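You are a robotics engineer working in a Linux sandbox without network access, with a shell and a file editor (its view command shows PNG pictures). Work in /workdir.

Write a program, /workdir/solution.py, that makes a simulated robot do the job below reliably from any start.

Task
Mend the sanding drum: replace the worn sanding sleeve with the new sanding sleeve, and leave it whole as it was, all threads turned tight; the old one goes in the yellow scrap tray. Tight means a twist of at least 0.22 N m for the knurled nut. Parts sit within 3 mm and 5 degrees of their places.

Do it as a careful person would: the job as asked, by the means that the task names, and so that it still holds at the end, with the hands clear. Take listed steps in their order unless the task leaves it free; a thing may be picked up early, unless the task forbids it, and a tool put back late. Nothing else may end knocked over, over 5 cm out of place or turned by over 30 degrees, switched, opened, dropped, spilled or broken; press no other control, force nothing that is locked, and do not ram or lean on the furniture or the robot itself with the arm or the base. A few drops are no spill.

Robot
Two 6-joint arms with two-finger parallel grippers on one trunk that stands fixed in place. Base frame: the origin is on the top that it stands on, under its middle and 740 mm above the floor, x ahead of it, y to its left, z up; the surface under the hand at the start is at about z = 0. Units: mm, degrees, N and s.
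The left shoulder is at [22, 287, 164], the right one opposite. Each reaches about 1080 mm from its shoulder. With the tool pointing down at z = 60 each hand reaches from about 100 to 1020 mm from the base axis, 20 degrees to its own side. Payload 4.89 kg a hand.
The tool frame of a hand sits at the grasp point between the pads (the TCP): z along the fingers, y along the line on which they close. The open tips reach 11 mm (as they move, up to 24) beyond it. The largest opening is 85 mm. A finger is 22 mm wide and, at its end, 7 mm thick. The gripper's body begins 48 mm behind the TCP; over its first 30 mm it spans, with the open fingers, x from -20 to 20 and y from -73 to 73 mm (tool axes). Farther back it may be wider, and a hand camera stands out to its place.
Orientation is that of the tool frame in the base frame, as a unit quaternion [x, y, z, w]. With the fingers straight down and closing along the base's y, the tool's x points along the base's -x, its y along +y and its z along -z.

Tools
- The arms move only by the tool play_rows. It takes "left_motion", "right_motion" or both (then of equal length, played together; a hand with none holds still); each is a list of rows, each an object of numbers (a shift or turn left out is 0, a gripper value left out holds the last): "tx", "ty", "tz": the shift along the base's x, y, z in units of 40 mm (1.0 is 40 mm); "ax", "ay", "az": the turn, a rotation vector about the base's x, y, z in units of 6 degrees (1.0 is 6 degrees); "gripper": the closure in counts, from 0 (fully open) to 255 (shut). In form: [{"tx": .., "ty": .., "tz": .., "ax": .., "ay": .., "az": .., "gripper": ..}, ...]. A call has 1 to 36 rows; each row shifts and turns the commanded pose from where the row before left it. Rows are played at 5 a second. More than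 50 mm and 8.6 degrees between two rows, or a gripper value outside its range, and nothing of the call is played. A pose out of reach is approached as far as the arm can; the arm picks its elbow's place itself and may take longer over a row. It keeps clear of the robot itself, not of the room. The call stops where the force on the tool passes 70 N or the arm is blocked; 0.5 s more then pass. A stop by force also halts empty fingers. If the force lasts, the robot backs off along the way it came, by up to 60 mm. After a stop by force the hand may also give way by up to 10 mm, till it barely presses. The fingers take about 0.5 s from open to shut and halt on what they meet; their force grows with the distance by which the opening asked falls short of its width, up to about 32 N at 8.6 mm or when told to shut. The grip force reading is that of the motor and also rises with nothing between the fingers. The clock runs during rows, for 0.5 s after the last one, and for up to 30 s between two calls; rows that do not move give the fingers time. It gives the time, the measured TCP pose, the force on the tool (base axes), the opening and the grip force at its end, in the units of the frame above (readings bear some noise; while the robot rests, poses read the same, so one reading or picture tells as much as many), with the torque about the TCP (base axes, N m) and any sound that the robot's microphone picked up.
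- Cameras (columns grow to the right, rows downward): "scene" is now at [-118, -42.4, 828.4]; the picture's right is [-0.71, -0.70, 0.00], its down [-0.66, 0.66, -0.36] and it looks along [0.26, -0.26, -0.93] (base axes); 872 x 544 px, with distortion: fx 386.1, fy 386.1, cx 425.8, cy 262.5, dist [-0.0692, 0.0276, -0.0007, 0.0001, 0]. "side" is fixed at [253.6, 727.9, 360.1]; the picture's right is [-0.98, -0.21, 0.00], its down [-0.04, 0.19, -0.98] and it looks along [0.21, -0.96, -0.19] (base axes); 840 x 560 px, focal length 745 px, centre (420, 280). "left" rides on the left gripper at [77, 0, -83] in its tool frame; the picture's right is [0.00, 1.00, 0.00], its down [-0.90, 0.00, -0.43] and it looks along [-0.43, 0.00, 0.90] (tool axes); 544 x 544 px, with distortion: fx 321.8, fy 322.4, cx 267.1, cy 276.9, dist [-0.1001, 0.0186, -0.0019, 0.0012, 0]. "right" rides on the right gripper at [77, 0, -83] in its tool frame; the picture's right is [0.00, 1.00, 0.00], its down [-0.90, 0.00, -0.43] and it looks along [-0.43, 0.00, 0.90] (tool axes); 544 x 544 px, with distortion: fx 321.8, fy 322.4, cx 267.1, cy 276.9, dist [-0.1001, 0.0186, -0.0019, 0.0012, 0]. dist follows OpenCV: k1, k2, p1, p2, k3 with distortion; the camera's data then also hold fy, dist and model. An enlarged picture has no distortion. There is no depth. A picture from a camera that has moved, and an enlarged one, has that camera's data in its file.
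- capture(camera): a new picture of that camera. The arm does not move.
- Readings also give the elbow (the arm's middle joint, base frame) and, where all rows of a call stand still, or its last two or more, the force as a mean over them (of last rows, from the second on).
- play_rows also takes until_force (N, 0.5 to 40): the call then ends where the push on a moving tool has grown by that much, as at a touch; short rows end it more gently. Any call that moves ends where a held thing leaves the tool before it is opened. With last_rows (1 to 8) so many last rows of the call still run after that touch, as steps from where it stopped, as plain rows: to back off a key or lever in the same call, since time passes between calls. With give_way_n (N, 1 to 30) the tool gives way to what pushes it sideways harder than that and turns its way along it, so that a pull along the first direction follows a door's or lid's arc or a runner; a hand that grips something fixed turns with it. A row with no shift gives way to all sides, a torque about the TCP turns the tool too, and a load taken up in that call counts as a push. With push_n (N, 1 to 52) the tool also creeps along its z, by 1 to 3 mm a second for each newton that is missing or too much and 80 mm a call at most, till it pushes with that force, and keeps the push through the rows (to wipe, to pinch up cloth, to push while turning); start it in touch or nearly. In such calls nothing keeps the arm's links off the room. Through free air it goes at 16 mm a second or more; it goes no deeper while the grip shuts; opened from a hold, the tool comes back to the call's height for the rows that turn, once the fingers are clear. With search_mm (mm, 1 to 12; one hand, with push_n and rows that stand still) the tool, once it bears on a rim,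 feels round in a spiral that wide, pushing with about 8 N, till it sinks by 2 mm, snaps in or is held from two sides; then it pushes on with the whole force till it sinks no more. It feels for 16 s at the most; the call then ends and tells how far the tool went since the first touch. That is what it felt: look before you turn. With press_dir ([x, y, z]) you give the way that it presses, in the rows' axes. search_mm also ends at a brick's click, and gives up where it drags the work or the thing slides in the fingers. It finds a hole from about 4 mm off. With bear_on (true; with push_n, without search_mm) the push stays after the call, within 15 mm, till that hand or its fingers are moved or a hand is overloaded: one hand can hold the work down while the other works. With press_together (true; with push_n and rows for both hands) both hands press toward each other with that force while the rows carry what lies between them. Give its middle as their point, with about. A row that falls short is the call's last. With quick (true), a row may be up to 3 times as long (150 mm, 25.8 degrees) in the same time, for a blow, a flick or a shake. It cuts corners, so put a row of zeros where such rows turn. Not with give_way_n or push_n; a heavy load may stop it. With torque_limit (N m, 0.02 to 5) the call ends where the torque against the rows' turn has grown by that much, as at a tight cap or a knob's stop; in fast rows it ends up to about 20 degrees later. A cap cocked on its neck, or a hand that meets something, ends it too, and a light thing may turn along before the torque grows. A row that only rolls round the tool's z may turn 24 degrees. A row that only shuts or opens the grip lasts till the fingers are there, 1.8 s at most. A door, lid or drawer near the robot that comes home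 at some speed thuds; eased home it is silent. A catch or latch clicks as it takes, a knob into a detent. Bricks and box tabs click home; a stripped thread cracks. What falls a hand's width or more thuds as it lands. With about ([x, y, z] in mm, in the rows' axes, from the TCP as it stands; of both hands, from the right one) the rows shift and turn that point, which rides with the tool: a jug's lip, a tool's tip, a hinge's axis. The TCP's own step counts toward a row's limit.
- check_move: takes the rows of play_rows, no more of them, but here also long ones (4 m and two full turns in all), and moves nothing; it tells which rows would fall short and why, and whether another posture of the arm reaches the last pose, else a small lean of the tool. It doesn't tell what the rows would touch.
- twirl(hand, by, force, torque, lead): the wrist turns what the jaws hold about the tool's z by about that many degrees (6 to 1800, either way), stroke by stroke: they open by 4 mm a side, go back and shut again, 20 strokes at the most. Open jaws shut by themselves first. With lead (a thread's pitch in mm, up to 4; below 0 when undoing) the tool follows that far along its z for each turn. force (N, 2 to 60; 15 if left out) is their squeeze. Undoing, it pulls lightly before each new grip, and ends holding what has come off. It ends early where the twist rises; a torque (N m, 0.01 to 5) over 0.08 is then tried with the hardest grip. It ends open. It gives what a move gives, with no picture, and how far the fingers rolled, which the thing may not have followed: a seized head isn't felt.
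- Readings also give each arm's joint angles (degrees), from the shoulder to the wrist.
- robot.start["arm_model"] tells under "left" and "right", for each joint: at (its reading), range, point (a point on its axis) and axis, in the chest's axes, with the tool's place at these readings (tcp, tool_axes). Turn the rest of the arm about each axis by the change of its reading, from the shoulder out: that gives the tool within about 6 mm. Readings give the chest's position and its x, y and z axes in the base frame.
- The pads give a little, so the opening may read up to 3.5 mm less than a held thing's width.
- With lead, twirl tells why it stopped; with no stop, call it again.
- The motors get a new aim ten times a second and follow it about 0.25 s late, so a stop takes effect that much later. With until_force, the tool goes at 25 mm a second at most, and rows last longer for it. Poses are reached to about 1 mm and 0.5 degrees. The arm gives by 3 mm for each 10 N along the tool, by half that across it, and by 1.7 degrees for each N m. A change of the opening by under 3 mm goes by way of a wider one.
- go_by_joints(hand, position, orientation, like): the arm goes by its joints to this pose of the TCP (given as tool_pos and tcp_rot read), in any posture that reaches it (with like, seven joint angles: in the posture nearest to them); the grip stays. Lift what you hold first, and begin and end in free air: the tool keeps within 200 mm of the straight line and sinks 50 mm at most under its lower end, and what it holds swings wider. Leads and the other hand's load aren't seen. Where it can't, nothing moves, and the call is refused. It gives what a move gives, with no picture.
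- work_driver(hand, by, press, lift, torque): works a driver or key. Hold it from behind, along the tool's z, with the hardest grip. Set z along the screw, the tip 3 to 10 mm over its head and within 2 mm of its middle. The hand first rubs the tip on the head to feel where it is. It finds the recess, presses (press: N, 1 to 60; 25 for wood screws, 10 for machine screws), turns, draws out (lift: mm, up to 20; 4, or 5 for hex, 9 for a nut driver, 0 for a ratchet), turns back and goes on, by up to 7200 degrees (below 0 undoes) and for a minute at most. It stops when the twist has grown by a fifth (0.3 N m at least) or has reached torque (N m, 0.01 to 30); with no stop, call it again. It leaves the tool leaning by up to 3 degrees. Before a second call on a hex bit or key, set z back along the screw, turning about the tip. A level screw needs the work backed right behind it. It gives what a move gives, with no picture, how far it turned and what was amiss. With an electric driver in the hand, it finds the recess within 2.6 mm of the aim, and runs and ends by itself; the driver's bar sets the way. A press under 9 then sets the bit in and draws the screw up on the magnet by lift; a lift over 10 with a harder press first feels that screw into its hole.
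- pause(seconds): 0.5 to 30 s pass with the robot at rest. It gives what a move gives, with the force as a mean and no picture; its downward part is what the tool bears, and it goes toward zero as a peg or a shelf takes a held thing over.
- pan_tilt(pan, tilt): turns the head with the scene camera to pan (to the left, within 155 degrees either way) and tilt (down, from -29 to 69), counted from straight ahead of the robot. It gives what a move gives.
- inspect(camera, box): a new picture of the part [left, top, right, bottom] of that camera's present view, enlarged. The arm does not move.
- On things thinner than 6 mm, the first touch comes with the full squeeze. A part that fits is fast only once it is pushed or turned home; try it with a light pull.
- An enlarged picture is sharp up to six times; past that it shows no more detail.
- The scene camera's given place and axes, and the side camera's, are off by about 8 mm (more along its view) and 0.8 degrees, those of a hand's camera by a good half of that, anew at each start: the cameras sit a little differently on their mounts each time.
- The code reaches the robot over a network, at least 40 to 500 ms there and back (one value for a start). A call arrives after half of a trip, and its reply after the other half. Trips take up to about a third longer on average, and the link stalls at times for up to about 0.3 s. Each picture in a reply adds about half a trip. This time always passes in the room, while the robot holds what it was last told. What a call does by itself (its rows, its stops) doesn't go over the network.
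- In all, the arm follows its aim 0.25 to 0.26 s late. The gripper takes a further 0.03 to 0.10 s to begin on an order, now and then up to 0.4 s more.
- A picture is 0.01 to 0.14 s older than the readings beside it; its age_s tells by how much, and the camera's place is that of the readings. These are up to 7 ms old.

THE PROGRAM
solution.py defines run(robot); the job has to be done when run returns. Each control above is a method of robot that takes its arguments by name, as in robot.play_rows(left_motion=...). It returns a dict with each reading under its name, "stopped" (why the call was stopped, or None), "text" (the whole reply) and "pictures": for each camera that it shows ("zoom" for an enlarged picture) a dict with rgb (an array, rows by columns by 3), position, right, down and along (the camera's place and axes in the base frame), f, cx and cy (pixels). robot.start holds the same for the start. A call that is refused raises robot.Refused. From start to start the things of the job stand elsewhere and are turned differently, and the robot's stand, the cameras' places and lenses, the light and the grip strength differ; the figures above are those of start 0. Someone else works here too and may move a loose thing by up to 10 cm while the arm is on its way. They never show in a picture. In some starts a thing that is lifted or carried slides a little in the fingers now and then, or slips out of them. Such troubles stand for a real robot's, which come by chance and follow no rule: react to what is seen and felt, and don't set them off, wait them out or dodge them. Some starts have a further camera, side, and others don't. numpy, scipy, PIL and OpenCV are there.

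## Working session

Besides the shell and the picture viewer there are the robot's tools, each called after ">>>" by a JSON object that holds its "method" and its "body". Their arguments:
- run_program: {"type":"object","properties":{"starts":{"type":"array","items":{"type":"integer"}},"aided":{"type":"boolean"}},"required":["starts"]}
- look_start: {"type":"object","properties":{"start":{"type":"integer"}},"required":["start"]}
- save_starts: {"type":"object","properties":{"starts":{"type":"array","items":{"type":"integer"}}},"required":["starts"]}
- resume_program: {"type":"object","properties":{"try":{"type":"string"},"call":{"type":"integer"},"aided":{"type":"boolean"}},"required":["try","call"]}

Start 0 reads:
t: 0.0
left_tool_pos: [583.4, 128.6, 326.2]
left_tcp_rot: [0.0, 1.0, 0.0, 0.0]
left_wrist_force: [-0.1, 0.9, -0.1]
left_moment: [0.01, -0.02, -0.02]
left_grip_width: 85.1
left_finger_force: 0.1
left_joint angles: [16.2, 12.5, 0.0, 79.0, 91.5, 90.0, 16.2]
left_elbow: [145.1, 388.2, 577.7]
right_tool_pos: [490.8, -271.9, 342.2]
right_tcp_rot: [0.0, 1.0, 0.0, 0.0]
right_wrist_force: [-0.7, -0.2, 0.1]
right_moment: [-0.01, -0.02, -0.06]
right_grip_width: 85.3
right_finger_force: 0.1
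right_joint angles: [1.9, -7.7, 0.0, 97.8, 90.1, 90.0, 1.9]
right_elbow: [4.8, -415.1, 586.0]
chest position: [0.2, 0.0, 164.0]
chest axes: [[1.0, 0.0, 0.0], [0.0, 1.0, 0.0], [0.0, 0.0, 1.0]]
head pan, tilt: [-45.2, 68.8]
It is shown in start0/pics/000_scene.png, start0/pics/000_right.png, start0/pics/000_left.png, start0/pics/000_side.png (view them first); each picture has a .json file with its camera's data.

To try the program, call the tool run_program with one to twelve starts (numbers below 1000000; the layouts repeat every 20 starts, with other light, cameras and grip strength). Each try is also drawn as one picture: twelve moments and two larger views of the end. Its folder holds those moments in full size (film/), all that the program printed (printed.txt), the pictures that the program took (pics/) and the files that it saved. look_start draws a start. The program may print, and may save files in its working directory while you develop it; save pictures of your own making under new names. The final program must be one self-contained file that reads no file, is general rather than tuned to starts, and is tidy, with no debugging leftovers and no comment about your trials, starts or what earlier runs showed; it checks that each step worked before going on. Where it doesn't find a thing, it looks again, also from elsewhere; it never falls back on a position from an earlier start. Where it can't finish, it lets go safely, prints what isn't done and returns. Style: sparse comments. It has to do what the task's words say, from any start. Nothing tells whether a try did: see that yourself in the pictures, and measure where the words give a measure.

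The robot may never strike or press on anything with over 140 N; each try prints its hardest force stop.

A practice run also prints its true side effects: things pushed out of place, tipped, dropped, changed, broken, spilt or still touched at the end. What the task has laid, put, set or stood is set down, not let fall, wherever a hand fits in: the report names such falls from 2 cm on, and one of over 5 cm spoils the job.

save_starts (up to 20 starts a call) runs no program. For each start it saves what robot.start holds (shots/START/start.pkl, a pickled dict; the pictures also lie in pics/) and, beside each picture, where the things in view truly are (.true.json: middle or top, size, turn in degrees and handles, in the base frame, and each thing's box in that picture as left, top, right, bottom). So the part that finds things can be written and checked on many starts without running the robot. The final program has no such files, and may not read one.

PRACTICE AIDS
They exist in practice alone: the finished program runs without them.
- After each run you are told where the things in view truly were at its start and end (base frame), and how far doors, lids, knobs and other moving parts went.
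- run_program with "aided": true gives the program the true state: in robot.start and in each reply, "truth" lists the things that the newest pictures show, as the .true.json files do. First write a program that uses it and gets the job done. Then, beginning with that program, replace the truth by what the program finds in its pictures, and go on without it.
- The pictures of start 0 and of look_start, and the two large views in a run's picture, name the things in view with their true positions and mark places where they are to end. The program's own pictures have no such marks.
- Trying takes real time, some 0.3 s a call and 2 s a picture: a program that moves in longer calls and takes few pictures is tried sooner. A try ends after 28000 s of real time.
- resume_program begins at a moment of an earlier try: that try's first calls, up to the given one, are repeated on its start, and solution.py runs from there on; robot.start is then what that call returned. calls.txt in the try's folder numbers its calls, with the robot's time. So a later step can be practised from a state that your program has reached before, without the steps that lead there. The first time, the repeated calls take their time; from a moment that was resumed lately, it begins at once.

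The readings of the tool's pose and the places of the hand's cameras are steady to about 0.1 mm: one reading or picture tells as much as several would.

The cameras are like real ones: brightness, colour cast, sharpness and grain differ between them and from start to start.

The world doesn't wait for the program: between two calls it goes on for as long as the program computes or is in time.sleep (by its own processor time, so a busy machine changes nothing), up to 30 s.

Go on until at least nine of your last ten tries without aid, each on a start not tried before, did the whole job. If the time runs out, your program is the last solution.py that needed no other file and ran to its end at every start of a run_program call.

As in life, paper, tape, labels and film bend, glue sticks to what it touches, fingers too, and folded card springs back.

```bash
cd /workdir; ls -laR . | head -50; cat start0/pics/*.json; nproc; free -g; python3 -V
```

```text
.:
total 16
drwxr-xr-x  4 agent agent 4096 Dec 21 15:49 .
drwxr-xr-x 22 root  root  4096 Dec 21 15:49 ..
drwxr-xr-x  2 agent agent 4096 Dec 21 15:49 pics
drwxr-xr-x  3 agent agent 4096 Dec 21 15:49 start0

./pics:
total 8
drwxr-xr-x 2 agent agent 4096 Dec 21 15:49 .
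drwxr-xr-x 4 agent agent 4096 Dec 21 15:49 ..

./start0:
total 12
drwxr-xr-x 3 agent agent 4096 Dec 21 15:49 .
drwxr-xr-x 4 agent agent 4096 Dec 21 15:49 ..
drwxr-xr-x 2 agent agent 4096 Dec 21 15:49 pics

./start0/pics:
total 1780
drwxr-xr-x 2 agent agent   4096 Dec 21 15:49 .
drwxr-xr-x 3 agent agent   4096 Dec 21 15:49 ..
-rw-r--r-- 1 agent agent    273 Jan  1  1970 000_left.json
-rw-r--r-- 1 agent agent 313587 Jan  1  1970 000_left.png
-rw-r--r-- 1 agent agent    270 Jan  1  1970 000_right.json
-rw-r--r-- 1 agent agent 329717 Jan  1  1970 000_right.png
-rw-r--r-- 1 agent agent    274 Jan  1  1970 000_scene.json
-rw-r--r-- 1 agent agent 554332 Jan  1  1970 000_scene.png
-rw-r--r-- 1 agent agent    195 Jan  1  1970 000_side.json
-rw-r--r-- 1 agent agent 590148 Jan  1  1970 000_side.png
{"position": [506.2, 128.6, 409.3], "right": [-0.0002, 1.0, -0.0006], "down": [0.9026, 0.0004, 0.4304], "along": [0.4304, -0.0004, -0.9026], "f": 321.8, "cx": 267.1, "cy": 276.9, "fy": 322.4, "dist": [-0.1001, 0.0186, -0.0019, 0.0012, 0], "model": "radial", "age_s": 0.042}{"position": [413.5, -272.5, 425.7], "right": [-0.0002, 1.0, -0.0], "down": [0.9025, 0.0002, 0.4306], "along": [0.4306, 0.0001, -0.9025], "f": 321.8, "cx": 267.1, "cy": 276.9, "fy": 322.4, "dist": [-0.1001, 0.0186, -0.0019, 0.0012, 0], "model": "radial", "age_s": 0.048}{"position": [-118.0, -42.4, 828.4], "right": [-0.7094, -0.7048, 0.0], "down": [-0.6569, 0.6611, -0.3624], "along": [0.2554, -0.257, -0.932], "f": 386.1, "cx": 425.8, "cy": 262.5, "fy": 386.1, "dist": [-0.0692, 0.0276, -0.0007, 0.0001, 0], "model": "radial", "age_s": 0.027}{"position": [253.6, 727.9, 360.1], "right": [-0.9777, -0.2098, 0.0], "down": [-0.0408, 0.1899, -0.981], "along": [0.2058, -0.9591, -0.1942], "f": 744.8, "cx": 420.0, "cy": 280.0, "age_s":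 0.016}2
               total        used        free      shared  buff/cache   available
Mem:               3           0           3           0           0           3
Swap:              0           0           0
Python 3.13.15
```

View /workdir/start0/pics/000_scene.png

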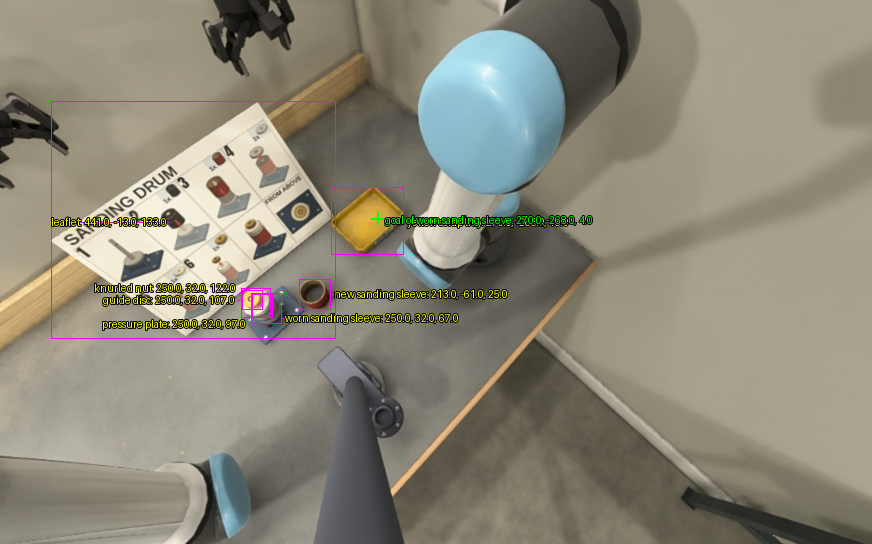

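View /workdir/start0/pics/000_right.png

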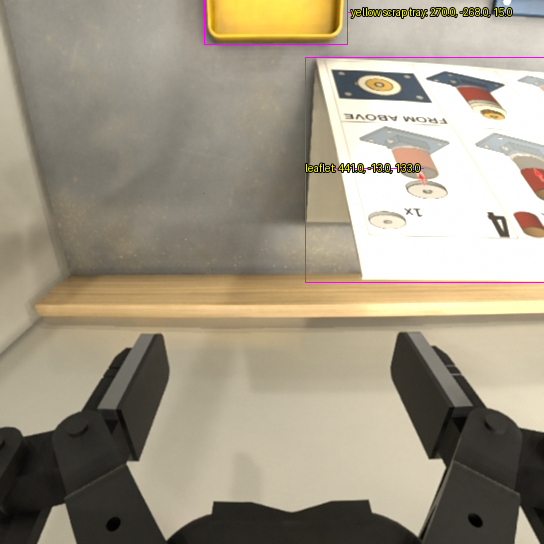

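View /workdir/start0/pics/000_left.png

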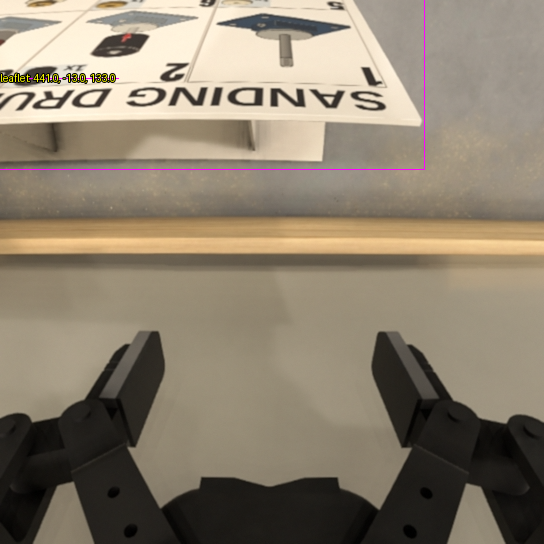

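View /workdir/start0/pics/000_side.png

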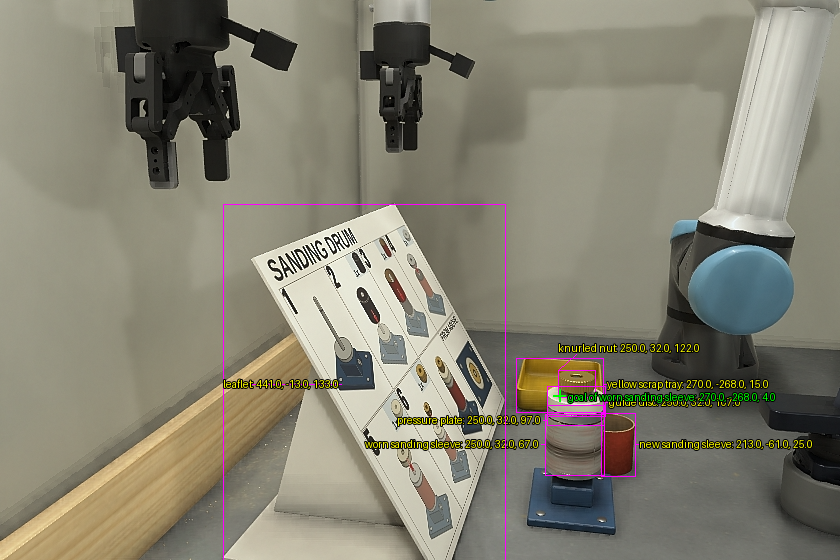

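>>> {"method": "save_starts", "body": {"starts": [0,1,2,3,4,5,6,7,8,9,10,11,12,13,14,15,16,17,18,19]}}

```text
shots/0: start.pkl, pics/000_scene.true.json, pics/000_right.true.json, pics/000_left.true.json, pics/000_side.true.json
shots/1: start.pkl, pics/000_scene.true.json, pics/000_right.true.json, pics/000_left.true.json, pics/000_side.true.json
shots/2: start.pkl, pics/000_scene.true.json, pics/000_right.true.json, pics/000_left.true.json, pics/000_side.true.json
shots/3: start.pkl, pics/000_scene.true.json, pics/000_right.true.json, pics/000_left.true.json, pics/000_side.true.json
shots/4: start.pkl, pics/000_scene.true.json, pics/000_right.true.json, pics/000_left.true.json, pics/000_side.true.json
shots/5: start.pkl, pics/000_scene.true.json, pics/000_right.true.json, pics/000_left.true.json, pics/000_side.true.json
shots/6: start.pkl, pics/000_scene.true.json, pics/000_right.true.json, pics/000_left.true.json, pics/000_side.true.json
shots/7: start.pkl, pics/000_scene.true.json, pics/000_right.true.json, pics/000_left.true.json, pics/000_side.true.json
shots/8: start.pkl, pics/000_scene.true.json, pics/000_right.true.json, pics/000_left.true.json, pics/000_side.true.json
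shots/9: start.pkl, pics/000_scene.true.json, pics/000_right.true.json, pics/000_left.true.json, pics/000_side.true.json
shots/10: start.pkl, pics/000_scene.true.json, pics/000_right.true.json, pics/000_left.true.json, pics/000_side.true.json
shots/11: start.pkl, pics/000_scene.true.json, pics/000_right.true.json, pics/000_left.true.json, pics/000_side.true.json
shots/12: start.pkl, pics/000_scene.true.json, pics/000_right.true.json, pics/000_left.true.json, pics/000_side.true.json
shots/13: start.pkl, pics/000_scene.true.json, pics/000_right.true.json, pics/000_left.true.json, pics/000_side.true.json
shots/14: start.pkl, pics/000_scene.true.json, pics/000_right.true.json, pics/000_left.true.json, pics/000_side.true.json
shots/15: start.pkl, pics/000_scene.true.json, pics/000_right.true.json, pics/000_left.true.json, pics/000_side.true.json
shots/16: start.pkl, pics/000_scene.true.json, pics/000_right.true.json, pics/000_left.true.json, pics/000_side.true.json
shots/17: start.pkl, pics/000_scene.true.json, pics/000_right.true.json, pics/000_left.true.json, pics/000_side.true.json
shots/18: start.pkl, pics/000_scene.true.json, pics/000_right.true.json, pics/000_left.true.json, pics/000_side.true.json
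shots/19: start.pkl, pics/000_scene.true.json, pics/000_right.true.json, pics/000_left.true.json, pics/000_side.true.json
```

```bash
cd /workdir; ls shots/0 shots/0/pics; cat shots/0/pics/000_scene.true.json; echo; python3 -c "
import pickle
s=pickle.load(open('shots/0/start.pkl','rb'))
for k,v in s.items():
    if k=='pictures':
        for c,p in v.items(): print(c,{a:(b if a!='rgb' else b.shape) for a,b in p.items()})
    else: print(k,repr(v))
"
```

```text
shots/0:
pics
start.pkl

shots/0/pics:
000_left.json
000_left.png
000_left.true.json
000_right.json
000_right.png
000_right.true.json
000_scene.json
000_scene.png
000_scene.true.json
000_side.json
000_side.png
000_side.true.json
{"time_s": 0.0, "things": [{"name": "new sanding sleeve", "centre": [213.0, -61.0, 25.0], "size": [55.0, 55.0, 49.0], "yaw": 165.0, "tilt": 0, "foot_top_z": [0.0, 49.0], "box": [299, 279, 330, 309]}, {"name": "pressure plate", "centre": [250.0, 32.0, 97.0], "size": [53.0, 53.0, 9.0], "yaw": -90.0, "tilt": 0, "foot_top_z": [92.0, 101.0], "box": [252, 294, 272, 317]}, {"name": "guide disc", "centre": [250.0, 32.0, 107.0], "size": [54.0, 54.0, 12.0], "yaw": -90.0, "tilt": 0, "foot_top_z": [101.0, 113.0], "box": [241, 288, 270, 317]}, {"name": "knurled nut", "centre": [250.0, 32.0, 122.0], "size": [34.0, 34.0, 18.0], "yaw": -90.0, "tilt": 0, "foot_top_z": [113.0, 131.0], "box": [242, 290, 262, 309]}, {"name": "worn sanding sleeve", "centre": [250.0, 32.0, 67.0], "size": [55.0, 55.0, 49.0], "yaw": -90.0, "tilt": 0, "foot_top_z": [42.0, 91.0], "box": [251, 293, 281, 323]}, {"name": "drum scrap", "top": [270.0, -268.0, 4.0], "size": [134.0, 104.0], "yaw": -90.0}, {"name": "leaflet", "centre": [441.0, -13.0, 133.0], "size": [420.0, 193.0, 265.0], "yaw": -91.0, "tilt": 0, "foot_top_z": [0.0, 265.0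], "box": [51, 101, 335, 338]}, {"name": "yellow scrap tray", "centre": [270.0, -268.0, 15.0], "size": [140.0, 110.0, 30.0], "yaw": -90.0, "tilt": 0, "foot_top_z": [0.0, 30.0], "box": [331, 187, 403, 254]}]}
stopped None
text 't: 0.0\nleft_tool_pos: [583.4, 128.6, 326.2]\nleft_tcp_rot: [0.0, 1.0, 0.0, 0.0]\nleft_wrist_force: [-0.1, 0.9, -0.1]\nleft_moment: [0.01, -0.02, -0.02]\nleft_grip_width: 85.1\nleft_finger_force: 0.1\nleft_joint angles: [16.2, 12.5, 0.0, 79.0, 91.5, 90.0, 16.2]\nleft_elbow: [145.1, 388.2, 577.7]\nright_tool_pos: [490.8, -271.9, 342.2]\nright_tcp_rot: [0.0, 1.0, 0.0, 0.0]\nright_wrist_force: [-0.7, -0.2, 0.1]\nright_moment: [-0.01, -0.02, -0.06]\nright_grip_width: 85.3\nright_finger_force: 0.1\nright_joint angles: [1.9, -7.7, 0.0, 97.8, 90.1, 90.0, 1.9]\nright_elbow: [4.8, -415.1, 586.0]\nchest position: [0.2, 0.0, 164.0]\nchest axes: [[1.0, 0.0, 0.0], [0.0, 1.0, 0.0], [0.0, 0.0, 1.0]]\nhead pan, tilt: [-45.2, 68.8]'
t 0.0
left_tool_pos [583.4, 128.6, 326.2]
left_tcp_rot [0.0, 1.0, 0.0, 0.0]
left_wrist_force [-0.1, 0.9, -0.1]
left_moment [0.01, -0.02, -0.02]
left_grip_width 85.1
left_finger_force 0.1
left_joint angles [16.2, 12.5, 0.0, 79.0, 91.5, 90.0, 16.2]
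left_elbow [145.1, 388.2, 577.7]
right_tool_pos [490.8, -271.9, 342.2]
right_tcp_rot [0.0, 1.0, 0.0, 0.0]
right_wrist_force [-0.7, -0.2, 0.1]
right_moment [-0.01, -0.02, -0.06]
right_grip_width 85.3
right_finger_force 0.1
right_joint angles [1.9, -7.7, 0.0, 97.8, 90.1, 90.0, 1.9]
right_elbow [4.8, -415.1, 586.0]
chest position [0.2, 0.0, 164.0]
chest axes [[1.0, 0.0, 0.0], [0.0, 1.0, 0.0], [0.0, 0.0, 1.0]]
head pan, tilt [-45.2, 68.8]
scene {'position': array([-118. ,  -42.4,  828.4]), 'right': array([-0.7094, -0.7048,  0.    ]), 'down': array([-0.6569,  0.6611, -0.3624]), 'along': array([ 0.2554, -0.257 , -0.932 ]), 'f': 386.1, 'cx': 425.8, 'cy': 262.5, 'fy': 386.1, 'dist': array([-0.0692,  0.0276, -0.0007,  0.0001,  0.    ]), 'model': 'radial', 'age_s': 0.027, 'rgb': (544, 872, 3)}
right {'position': array([ 413.5, -272.5,  425.7]), 'right': array([-2.e-04,  1.e+00, -0.e+00]), 'down': array([9.025e-01, 2.000e-04, 4.306e-01]), 'along': array([ 4.306e-01,  1.000e-04, -9.025e-01]), 'f': 321.8, 'cx': 267.1, 'cy': 276.9, 'fy': 322.4, 'dist': array([-0.1001,  0.0186, -0.0019,  0.0012,  0.    ]), 'model': 'radial', 'age_s': 0.048, 'rgb': (544, 544, 3)}
left {'position': array([506.2, 128.6, 409.3]), 'right': array([-2.e-04,  1.e+00, -6.e-04]), 'down': array([9.026e-01, 4.000e-04, 4.304e-01]), 'along': array([ 4.304e-01, -4.000e-04, -9.026e-01]), 'f': 321.8, 'cx': 267.1, 'cy': 276.9, 'fy': 322.4, 'dist': array([-0.1001,  0.0186, -0.0019,  0.0012,  0.    ]), 'model': 'radial', 'age_s': 0.042, 'rgb': (544, 544, 3)}
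side {'position': array([253.6, 727.9, 360.1]), 'right': array([-0.9777, -0.2098,  0.    ]), 'down': array([-0.0408,  0.1899, -0.981 ]), 'along': array([ 0.2058, -0.9591, -0.1942]), 'f': 744.8, 'cx': 420.0, 'cy': 280.0, 'age_s': 0.016, 'rgb': (560, 840, 3)}
arm_model {'left': {'at': [16.18, 12.49, 0.0, 79.04, 91.52, 89.99, 16.17], 'range': [[-170.0, 170.0], [-95.0, 112.0], [0.0, 0.0], [2.0, 164.0], [-66.0, 273.0], [-170.0, 170.0], [-175.0, 175.0]], 'point': [[60.0, 420.0, 0.0], [21.6, 287.5, 0.0], [21.6, 287.5, 0.0], [146.4, 387.7, 415.0], [522.7, 278.5, 404.5], [487.3, 156.5, 404.5], [583.3, 128.6, 304.5]], 'axis': [[0.0, 0.0, -1.0], [0.2786, 0.9604, 0.0], [0.0, 0.0, 0.0], [0.2786, 0.9604, 0.0], [-0.2786, -0.9604, 0.0], [0.9604, -0.2786, -0.0001], [0.0002, 0.0002, 1.0]], 'slides': [False, False, False, False, False, False, False], 'tcp': [583.3, 128.6, 162.4], 'tool_axes': [[-1.0, 0.0001, 0.0002], [0.0001, 1.0, -0.0002], [-0.0002, -0.0002, -1.0]]}, 'right': {'at': [1.88, -7.67, 0.0, 97.8, 90.13, 90.0, 1.88], 'range': [[-170.0, 170.0], [-95.0, 112.0], [0.0, 0.0], [2.0, 164.0], [-66.0, 273.0], [-170.0, 170.0], [-175.0, 175.0]], 'point': [[60.0, -420.0, 0.0], [55.5, -282.1, 0.0], [55.5, -282.1, 0.0], [3.1, -414.9, 421.2], [394.9, -402.0, 420.3], [390.7, -275.1, 420.3], [490.6, -271.8, 320.3]], 'axis': [[0.0, 0.0, 1.0], [-0.0328, 0.9995, 0.0], [0.0, 0.0, 0.0], [-0.0328, 0.9995, 0.0], [0.0328, -0.9995, 0.0], [-0.9995, -0.0328, 0.0], [0.0, 0.0001, -1.0]], 'slides': [False, False, False, False, False, False, False], 'tcp': [490.6, -271.8, 178.3], 'tool_axes': [[-1.0, 0.0, 0.0], [0.0, 1.0, 0.0001], [0.0, 0.0001, -1.0]]}}
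```

```bash
cd /workdir; python3 -c "
import pickle,json,glob
for i in range(20):
    s=pickle.load(open(f'shots/{i}/start.pkl','rb'))
    print('==',i,list(s['pictures']),s['left_tool_pos'],s['right_tool_pos'],s['head pan, tilt'],s['chest position'], s['pictures']['scene']['position'])
    T={}
    for f in glob.glob(f'shots/{i}/pics/*.true.json'):
        for t in json.load(open(f))['things']: T[t['name']]=t
    for n,t in sorted(T.items()):
        print('   ',n,t.get('centre',t.get('top')),t['size'],t['yaw'],t.get('foot_top_z'))
"
```

```text
== 0 ['scene', 'right', 'left', 'side'] [583.4, 128.6, 326.2] [490.8, -271.9, 342.2] [-45.2, 68.8] [0.2, 0.0, 164.0] [-118.   -42.4  828.4]
    drum scrap [270.0, -268.0, 4.0] [134.0, 104.0] -90.0 None
    guide disc [250.0, 32.0, 107.0] [54.0, 54.0, 12.0] -90.0 [101.0, 113.0]
    knurled nut [250.0, 32.0, 122.0] [34.0, 34.0, 18.0] -90.0 [113.0, 131.0]
    leaflet [441.0, -13.0, 133.0] [420.0, 193.0, 265.0] -91.0 [0.0, 265.0]
    new sanding sleeve [213.0, -61.0, 25.0] [55.0, 55.0, 49.0] 165.0 [0.0, 49.0]
    pressure plate [250.0, 32.0, 97.0] [53.0, 53.0, 9.0] -90.0 [92.0, 101.0]
    worn sanding sleeve [250.0, 32.0, 67.0] [55.0, 55.0, 49.0] -90.0 [42.0, 91.0]
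    yellow scrap tray [270.0, -268.0, 15.0] [140.0, 110.0, 30.0] -90.0 [0.0, 30.0]Traceback (most recent call last):
  File "<string>", line 5, in <module>
    print('==',i,list(s['pictures']),s['left_tool_pos'],s['right_tool_pos'],s['head pan, tilt'],s['chest position'], s['pictures']['scene']['position'])
                                                                            ~^^^^^^^^^^^^^^^^^^
KeyError: 'head pan, tilt'
```

```bash
cd /workdir; mkdir -p v; python3 -c "
import pickle,numpy as np
from PIL import Image,ImageDraw
for k in range(0,20,4):
    W=Image.new('RGB',(872*2,544*2))
    for j in range(4):
        s=pickle.load(open(f'shots/{k+j}/start.pkl','rb'))
        im=Image.fromarray(s['pictures']['scene']['rgb']); ImageDraw.Draw(im).text((5,5),str(k+j),fill='red')
        W.paste(im,((j%2)*872,(j//2)*544))
    W.save(f'v/scene_{k}.png')
"
```

```text
(no output)
```

```bash
cd /workdir; python3 -c "
import pickle,json,glob
for i in range(20):
    s=pickle.load(open(f'shots/{i}/start.pkl','rb'))
    print('==',i,list(s['pictures']),s['left_tool_pos'],s['right_tool_pos'],s.get('head pan, tilt'),s.get('chest position'), s['pictures']['scene']['position'])
    T={}
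    for f in glob.glob(f'shots/{i}/pics/*.true.json'):
        for t in json.load(open(f))['things']: T[t['name']]=t
    for n,t in sorted(T.items()):
        if n!='drum scrap': print('   ',n,t.get('centre',t.get('top')),t['size'],t['yaw'],t.get('foot_top_z'))
print(pickle.load(open(f'shots/1/start.pkl','rb'))['text'])
"
```

```text
== 0 ['scene', 'right', 'left', 'side'] [583.4, 128.6, 326.2] [490.8, -271.9, 342.2] [-45.2, 68.8] [0.2, 0.0, 164.0] [-118.   -42.4  828.4]
    guide disc [250.0, 32.0, 107.0] [54.0, 54.0, 12.0] -90.0 [101.0, 113.0]
    knurled nut [250.0, 32.0, 122.0] [34.0, 34.0, 18.0] -90.0 [113.0, 131.0]
    leaflet [441.0, -13.0, 133.0] [420.0, 193.0, 265.0] -91.0 [0.0, 265.0]
    new sanding sleeve [213.0, -61.0, 25.0] [55.0, 55.0, 49.0] 165.0 [0.0, 49.0]
    pressure plate [250.0, 32.0, 97.0] [53.0, 53.0, 9.0] -90.0 [92.0, 101.0]
    worn sanding sleeve [250.0, 32.0, 67.0] [55.0, 55.0, 49.0] -90.0 [42.0, 91.0]
    yellow scrap tray [270.0, -268.0, 15.0] [140.0, 110.0, 30.0] -90.0 [0.0, 30.0]
== 1 ['scene', 'right', 'left', 'side'] [630.2, 262.4, 325.6] [450.4, -150.1, 414.4] None [0.1, 0.3, 164.1] [ 414.8 1217.5 1219.1]
    guide disc [350.0, 82.0, 107.0] [54.0, 54.0, 12.0] -90.0 [101.0, 113.0]
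    knurled nut [350.0, 82.0, 122.0] [34.0, 34.0, 18.0] -90.0 [113.0, 131.0]
    leaflet [570.0, 149.0, 133.0] [420.0, 193.0, 265.0] -85.0 [0.0, 265.0]
    new sanding sleeve [351.0, -24.0, 25.0] [55.0, 55.0, 49.0] 33.0 [0.0, 49.0]
    pressure plate [350.0, 82.0, 97.0] [53.0, 53.0, 9.0] -90.0 [92.0, 101.0]
    worn sanding sleeve [350.0, 82.0, 67.0] [55.0, 55.0, 49.0] -90.0 [42.0, 91.0]
    yellow scrap tray [370.0, -218.0, 15.0] [140.0, 110.0, 30.0] -90.0 [0.0, 30.0]
== 2 ['scene', 'right', 'left', 'side'] [543.0, 141.6, 342.6] [500.8, -253.1, 373.4] None [-0.0, -0.1, 163.9] [407.8 589.2 595.7]
    guide disc [350.0, 32.0, 107.0] [54.0, 54.0, 12.0] -90.0 [101.0, 113.0]
    knurled nut [350.0, 32.0, 122.0] [34.0, 34.0, 18.0] -90.0 [113.0, 131.0]
    leaflet [577.0, -2.0, 133.0] [420.0, 193.0, 265.0] -88.0 [0.0, 265.0]
    new sanding sleeve [390.0, -116.0, 25.0] [55.0, 55.0, 49.0] -114.0 [0.0, 49.0]
    pressure plate [350.0, 32.0, 97.0] [53.0, 53.0, 9.0] -90.0 [92.0, 101.0]
    worn sanding sleeve [350.0, 32.0, 67.0] [55.0, 55.0, 49.0] -90.0 [42.0, 91.0]
    yellow scrap tray [370.0, -268.0, 15.0] [140.0, 110.0, 30.0] -90.0 [0.0, 30.0]
== 3 ['scene', 'right', 'left', 'side'] [528.1, 189.4, 319.4] [470.5, -305.6, 366.3] None [-0.1, -0.0, 164.1] [ 477.7 1502.4 1577.9]
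    guide disc [350.0, 32.0, 107.0] [54.0, 54.0, 12.0] -90.0 [101.0, 113.0]
    knurled nut [350.0, 32.0, 122.0] [34.0, 34.0, 18.0] -90.0 [113.0, 131.0]
    leaflet [591.0, 79.0, 133.0] [420.0, 193.0, 265.0] -92.0 [0.0, 265.0]
    new sanding sleeve [418.0, -66.0, 25.0] [55.0, 55.0, 49.0] 157.0 [0.0, 49.0]
    pressure plate [350.0, 32.0, 97.0] [53.0, 53.0, 9.0] -90.0 [92.0, 101.0]
    worn sanding sleeve [350.0, 32.0, 67.0] [55.0, 55.0, 49.0] -90.0 [42.0, 91.0]
    yellow scrap tray [332.0, -208.0, 15.0] [140.0, 110.0, 30.0] 122.0 [0.0, 30.0]
== 4 ['scene', 'right', 'left', 'side'] [561.2, 1.7, 350.3] [478.9, -399.4, 360.4] None [0.0, -0.2, 164.2] [565.7 555.3 643.5]
    guide disc [350.0, -18.0, 107.0] [54.0, 54.0, 12.0] -90.0 [101.0, 113.0]
    knurled nut [350.0, -18.0, 122.0] [34.0, 34.0, 18.0] -90.0 [113.0, 131.0]
    leaflet [578.0, 50.0, 133.0] [420.0, 193.0, 265.0] -88.0 [0.0, 265.0]
    new sanding sleeve [241.0, -184.0, 25.0] [55.0, 55.0, 49.0] 172.0 [0.0, 49.0]
    pressure plate [350.0, -18.0, 97.0] [53.0, 53.0, 9.0] -90.0 [92.0, 101.0]
    worn sanding sleeve [350.0, -18.0, 67.0] [55.0, 55.0, 49.0] -90.0 [42.0, 91.0]
    yellow scrap tray [370.0, -318.0, 15.0] [140.0, 110.0, 30.0] -90.0 [0.0, 30.0]
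== 5 ['scene', 'right', 'left', 'side'] [454.3, 138.6, 403.2] [579.2, -235.3, 365.5] None [0.1, -0.0, 164.2] [463.  639.7 734.1]
    guide disc [300.0, 82.0, 107.0] [54.0, 54.0, 12.0] -90.0 [101.0, 113.0]
    knurled nut [300.0, 82.0, 122.0] [34.0, 34.0, 18.0] -90.0 [113.0, 131.0]
    leaflet [561.0, 157.0, 133.0] [420.0, 193.0, 265.0] -89.0 [0.0, 265.0]
    new sanding sleeve [357.0, -66.0, 25.0] [55.0, 55.0, 49.0] 127.0 [0.0, 49.0]
    pressure plate [300.0, 82.0, 97.0] [53.0, 53.0, 9.0] -90.0 [92.0, 101.0]
    worn sanding sleeve [300.0, 82.0, 67.0] [55.0, 55.0, 49.0] -90.0 [42.0, 91.0]
    yellow scrap tray [320.0, -218.0, 15.0] [140.0, 110.0, 30.0] -90.0 [0.0, 30.0]
== 6 ['scene', 'right', 'left', 'side'] [581.7, 165.3, 327.7] [528.3, -189.0, 383.9] None [0.1, 0.1, 164.0] [ 21.9  58.1 947.9]
    guide disc [300.0, 82.0, 107.0] [54.0, 54.0, 12.0] -90.0 [101.0, 113.0]
    knurled nut [300.0, 82.0, 122.0] [34.0, 34.0, 18.0] -90.0 [113.0, 131.0]
    leaflet [492.0, 117.0, 133.0] [420.0, 193.0, 265.0] -90.0 [0.0, 265.0]
    new sanding sleeve [306.0, -83.0, 25.0] [55.0, 55.0, 49.0] -76.0 [0.0, 49.0]
    pressure plate [300.0, 82.0, 97.0] [53.0, 53.0, 9.0] -90.0 [92.0, 101.0]
    worn sanding sleeve [300.0, 82.0, 67.0] [55.0, 55.0, 49.0] -90.0 [42.0, 91.0]
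    yellow scrap tray [320.0, -218.0, 15.0] [140.0, 110.0, 30.0] -90.0 [0.0, 30.0]
== 7 ['scene', 'right', 'left', 'side'] [638.1, 297.0, 330.7] [514.8, -222.9, 374.2] None [0.0, 0.0, 164.0] [235.8 862.3 543. ]
    guide disc [300.0, 82.0, 107.0] [54.0, 54.0, 12.0] -90.0 [101.0, 113.0]
    knurled nut [300.0, 82.0, 122.0] [34.0, 34.0, 18.0] -90.0 [113.0, 131.0]
    leaflet [551.0, 97.0, 133.0] [420.0, 193.0, 265.0] -89.0 [0.0, 265.0]
    new sanding sleeve [191.0, -25.0, 25.0] [55.0, 55.0, 49.0] -59.0 [0.0, 49.0]
    pressure plate [300.0, 82.0, 97.0] [53.0, 53.0, 9.0] -90.0 [92.0, 101.0]
    worn sanding sleeve [300.0, 82.0, 67.0] [55.0, 55.0, 49.0] -90.0 [42.0, 91.0]
    yellow scrap tray [332.0, -117.0, 15.0] [140.0, 110.0, 30.0] 111.0 [0.0, 30.0]
== 8 ['scene', 'right', 'left', 'side'] [473.3, 36.0, 394.2] [460.5, -392.0, 383.7] None [-0.2, -0.1, 164.0] [ 458.7 1285.8 1152.9]
    guide disc [200.0, 32.0, 107.0] [54.0, 54.0, 12.0] -90.0 [101.0, 113.0]
    knurled nut [200.0, 32.0, 122.0] [34.0, 34.0, 18.0] -90.0 [113.0, 131.0]
    leaflet [437.0, 140.0, 133.0] [420.0, 193.0, 265.0] -96.0 [0.0, 265.0]
    new sanding sleeve [188.0, -118.0, 25.0] [55.0, 55.0, 49.0] 101.0 [0.0, 49.0]
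    pressure plate [200.0, 32.0, 97.0] [53.0, 53.0, 9.0] -90.0 [92.0, 101.0]
    worn sanding sleeve [200.0, 32.0, 67.0] [55.0, 55.0, 49.0] -90.0 [42.0, 91.0]
== 9 ['scene', 'right', 'left', 'side'] [480.6, 289.6, 316.8] [577.9, -179.5, 320.7] None [-0.0, 0.1, 164.0] [446.3 792.3 402.2]
    guide disc [350.0, 32.0, 107.0] [54.0, 54.0, 12.0] -90.0 [101.0, 113.0]
    knurled nut [350.0, 32.0, 122.0] [34.0, 34.0, 18.0] -90.0 [113.0, 131.0]
    leaflet [592.0, 33.0, 133.0] [420.0, 193.0, 265.0] -85.0 [0.0, 265.0]
    new sanding sleeve [378.0, 153.0, 25.0] [55.0, 55.0, 49.0] 62.0 [0.0, 49.0]
    pressure plate [350.0, 32.0, 97.0] [53.0, 53.0, 9.0] -90.0 [92.0, 101.0]
    worn sanding sleeve [350.0, 32.0, 67.0] [55.0, 55.0, 49.0] -90.0 [42.0, 91.0]
    yellow scrap tray [259.0, -161.0, 15.0] [140.0, 110.0, 30.0] -108.0 [0.0, 30.0]
== 10 ['scene', 'right', 'left', 'side'] [514.6, 223.5, 393.7] [520.2, -210.0, 379.8] None [0.1, 0.0, 164.0] [-184.4  887.3  849.9]
    guide disc [300.0, 82.0, 107.0] [54.0, 54.0, 12.0] -90.0 [101.0, 113.0]
    knurled nut [300.0, 82.0, 122.0] [34.0, 34.0, 18.0] -90.0 [113.0, 131.0]
    leaflet [503.0, 177.0, 133.0] [420.0, 193.0, 265.0] -89.0 [0.0, 265.0]
    new sanding sleeve [290.0, -48.0, 25.0] [55.0, 55.0, 49.0] 66.0 [0.0, 49.0]
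    pressure plate [300.0, 82.0, 97.0] [53.0, 53.0, 9.0] -90.0 [92.0, 101.0]
    worn sanding sleeve [300.0, 82.0, 67.0] [55.0, 55.0, 49.0] -90.0 [42.0, 91.0]
    yellow scrap tray [320.0, -218.0, 15.0] [140.0, 110.0, 30.0] -90.0 [0.0, 30.0]
== 11 ['scene', 'right', 'left', 'side'] [510.7, 232.4, 405.0] [548.6, -261.3, 311.6] None [0.1, 0.2, 164.1] [ 60.2 797.4 413.5]
    guide disc [300.0, 82.0, 107.0] [54.0, 54.0, 12.0] -90.0 [101.0, 113.0]
    knurled nut [300.0, 82.0, 122.0] [34.0, 34.0, 18.0] -90.0 [113.0, 131.0]
    leaflet [541.0, 114.0, 133.0] [420.0, 193.0, 265.0] -96.0 [0.0, 265.0]
    new sanding sleeve [185.0, 50.0, 25.0] [55.0, 55.0, 49.0] -125.0 [0.0, 49.0]
    pressure plate [300.0, 82.0, 97.0] [53.0, 53.0, 9.0] -90.0 [92.0, 101.0]
    worn sanding sleeve [300.0, 82.0, 67.0] [55.0, 55.0, 49.0] -90.0 [42.0, 91.0]
    yellow scrap tray [320.0, -218.0, 15.0] [140.0, 110.0, 30.0] -90.0 [0.0, 30.0]
== 12 ['scene', 'right', 'left', 'side'] [515.0, 222.7, 359.6] [636.8, -297.9, 309.8] None [-0.1, -0.2, 164.0] [ 47.7 428.8 853. ]
    guide disc [300.0, 82.0, 107.0] [54.0, 54.0, 12.0] -90.0 [101.0, 113.0]
    knurled nut [300.0, 82.0, 122.0] [34.0, 34.0, 18.0] -90.0 [113.0, 131.0]
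    leaflet [512.0, 42.0, 133.0] [420.0, 193.0, 265.0] -92.0 [0.0, 265.0]
    new sanding sleeve [355.0, -51.0, 25.0] [55.0, 55.0, 49.0] -6.0 [0.0, 49.0]
    pressure plate [300.0, 82.0, 97.0] [53.0, 53.0, 9.0] -90.0 [92.0, 101.0]
    worn sanding sleeve [300.0, 82.0, 67.0] [55.0, 55.0, 49.0] -90.0 [42.0, 91.0]
    yellow scrap tray [320.0, -218.0, 15.0] [140.0, 110.0, 30.0] -90.0 [0.0, 30.0]
== 13 ['scene', 'right', 'left', 'side'] [545.9, 247.7, 405.3] [552.3, -284.1, 368.2] None [-0.1, -0.1, 164.0] [ -54.6 1089.4  493. ]
    guide disc [350.0, 82.0, 107.0] [54.0, 54.0, 12.0] -90.0 [101.0, 113.0]
    knurled nut [350.0, 82.0, 122.0] [34.0, 34.0, 18.0] -90.0 [113.0, 131.0]
    leaflet [583.0, 63.0, 133.0] [420.0, 193.0, 265.0] -89.0 [0.0, 265.0]
    new sanding sleeve [303.0, -31.0, 25.0] [55.0, 55.0, 49.0] -86.0 [0.0, 49.0]
    pressure plate [350.0, 82.0, 97.0] [53.0, 53.0, 9.0] -90.0 [92.0, 101.0]
    worn sanding sleeve [350.0, 82.0, 67.0] [55.0, 55.0, 49.0] -90.0 [42.0, 91.0]
    yellow scrap tray [370.0, -218.0, 15.0] [140.0, 110.0, 30.0] -90.0 [0.0, 30.0]
== 14 ['scene', 'right', 'left', 'side'] [497.4, 260.0, 409.4] [518.0, -215.7, 376.0] None [-0.1, -0.0, 164.0] [487.2 797.  406.8]
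    guide disc [250.0, 82.0, 107.0] [54.0, 54.0, 12.0] -90.0 [101.0, 113.0]
    knurled nut [250.0, 82.0, 122.0] [34.0, 34.0, 18.0] -90.0 [113.0, 131.0]
    leaflet [492.0, 87.0, 133.0] [420.0, 193.0, 265.0] -96.0 [0.0, 265.0]
    new sanding sleeve [170.0, -26.0, 25.0] [55.0, 55.0, 49.0] 124.0 [0.0, 49.0]
    pressure plate [250.0, 82.0, 97.0] [53.0, 53.0, 9.0] -90.0 [92.0, 101.0]
    worn sanding sleeve [250.0, 82.0, 67.0] [55.0, 55.0, 49.0] -90.0 [42.0, 91.0]
    yellow scrap tray [270.0, -218.0, 15.0] [140.0, 110.0, 30.0] -90.0 [0.0, 30.0]
== 15 ['scene', 'right', 'left', 'side'] [581.2, 134.4, 323.3] [599.0, -370.8, 370.6] None [0.1, -0.0, 164.0] [304.7 753.  687.9]
    guide disc [350.0, 82.0, 107.0] [54.0, 54.0, 12.0] -90.0 [101.0, 113.0]
    knurled nut [350.0, 82.0, 122.0] [34.0, 34.0, 18.0] -90.0 [113.0, 131.0]
    leaflet [548.0, 146.0, 133.0] [420.0, 193.0, 265.0] -93.0 [0.0, 265.0]
    new sanding sleeve [232.0, -151.0, 25.0] [55.0, 55.0, 49.0] -51.0 [0.0, 49.0]
    pressure plate [350.0, 82.0, 97.0] [53.0, 53.0, 9.0] -90.0 [92.0, 101.0]
    worn sanding sleeve [350.0, 82.0, 67.0] [55.0, 55.0, 49.0] -90.0 [42.0, 91.0]
== 16 ['scene', 'right', 'left', 'side'] [561.8, 306.2, 398.7] [517.7, -215.5, 359.2] None [-0.0, 0.1, 163.9] [-372.1  798.1  800.7]
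    guide disc [350.0, 82.0, 107.0] [54.0, 54.0, 12.0] -90.0 [101.0, 113.0]
    knurled nut [350.0, 82.0, 122.0] [34.0, 34.0, 18.0] -90.0 [113.0, 131.0]
    leaflet [608.0, 107.0, 133.0] [420.0, 193.0, 265.0] -91.0 [0.0, 265.0]
    new sanding sleeve [443.0, 115.0, 25.0] [55.0, 55.0, 49.0] 158.0 [0.0, 49.0]
    pressure plate [350.0, 82.0, 97.0] [53.0, 53.0, 9.0] -90.0 [92.0, 101.0]
    worn sanding sleeve [350.0, 82.0, 67.0] [55.0, 55.0, 49.0] -90.0 [42.0, 91.0]
    yellow scrap tray [370.0, -218.0, 15.0] [140.0, 110.0, 30.0] -90.0 [0.0, 30.0]
== 17 ['scene', 'right', 'left', 'side'] [556.0, 321.7, 321.7] [459.4, -121.2, 380.1] None [-0.1, 0.0, 163.9] [272.2 997.4 921.4]
    guide disc [350.0, 82.0, 107.0] [54.0, 54.0, 12.0] -90.0 [101.0, 113.0]
    knurled nut [350.0, 82.0, 122.0] [34.0, 34.0, 18.0] -90.0 [113.0, 131.0]
    leaflet [598.0, 137.0, 133.0] [420.0, 193.0, 265.0] -89.0 [0.0, 265.0]
    new sanding sleeve [429.0, 120.0, 25.0] [55.0, 55.0, 49.0] -93.0 [0.0, 49.0]
    pressure plate [350.0, 82.0, 97.0] [53.0, 53.0, 9.0] -90.0 [92.0, 101.0]
    worn sanding sleeve [350.0, 82.0, 67.0] [55.0, 55.0, 49.0] -90.0 [42.0, 91.0]
    yellow scrap tray [285.0, -152.0, 15.0] [140.0, 110.0, 30.0] 2.0 [0.0, 30.0]
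== 18 ['scene', 'right', 'left', 'side'] [528.4, 188.6, 404.7] [526.0, -195.5, 408.2] None [-0.0, 0.1, 163.8] [248.4 759.6 623.1]
    guide disc [300.0, 82.0, 107.0] [54.0, 54.0, 12.0] -90.0 [101.0, 113.0]
    knurled nut [300.0, 82.0, 122.0] [34.0, 34.0, 18.0] -90.0 [113.0, 131.0]
    leaflet [519.0, 160.0, 133.0] [420.0, 193.0, 265.0] -89.0 [0.0, 265.0]
    new sanding sleeve [168.0, 21.0, 25.0] [55.0, 55.0, 49.0] -179.0 [0.0, 49.0]
    pressure plate [300.0, 82.0, 97.0] [53.0, 53.0, 9.0] -90.0 [92.0, 101.0]
    worn sanding sleeve [300.0, 82.0, 67.0] [55.0, 55.0, 49.0] -90.0 [42.0, 91.0]
== 19 ['scene', 'right', 'left', 'side'] [459.9, 117.5, 372.1] [571.6, -233.7, 384.9] None [0.0, 0.1, 164.0] [122.4 685.2 394.5]
    guide disc [350.0, 32.0, 107.0] [54.0, 54.0, 12.0] -90.0 [101.0, 113.0]
    knurled nut [350.0, 32.0, 122.0] [34.0, 34.0, 18.0] -90.0 [113.0, 131.0]
    leaflet [605.0, 13.0, 133.0] [420.0, 193.0, 265.0] -93.0 [0.0, 265.0]
    new sanding sleeve [443.0, -18.0, 25.0] [55.0, 55.0, 49.0] -105.0 [0.0, 49.0]
    pressure plate [350.0, 32.0, 97.0] [53.0, 53.0, 9.0] -90.0 [92.0, 101.0]
    worn sanding sleeve [350.0, 32.0, 67.0] [55.0, 55.0, 49.0] -90.0 [42.0, 91.0]
t: 0.0
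left_tool_pos: [630.2, 262.4, 325.6]
left_tcp_rot: [0.0, 1.0, 0.0, 0.0]
left_wrist_force: [0.8, -0.5, 0.1]
left_moment: [0.02, -0.01, 0.02]
left_grip_width: 85.2
left_finger_force: 0.0
left_joint angles: [2.4, 11.5, 0.0, 80.4, 91.9, 90.0, 2.4]
left_elbow: [142.5, 407.6, 578.6]
right_tool_pos: [450.4, -150.1, 414.4]
right_tcp_rot: [0.0, 1.0, 0.0, 0.001]
right_wrist_force: [0.1, 0.3, 0.3]
right_moment: [0.01, 0.0, -0.01]
right_grip_width: 85.0
right_finger_force: 0.0
right_joint angles: [18.3, -4.2, 0.0, 84.1, 80.0, 90.0, 18.3]
right_elbow: [28.0, -424.6, 589.1]
chest position: [0.1, 0.3, 164.1]
chest axes: [[1.0, 0.0, 0.0], [0.0, 1.0, 0.0], [0.0, 0.0, 1.0]]
```

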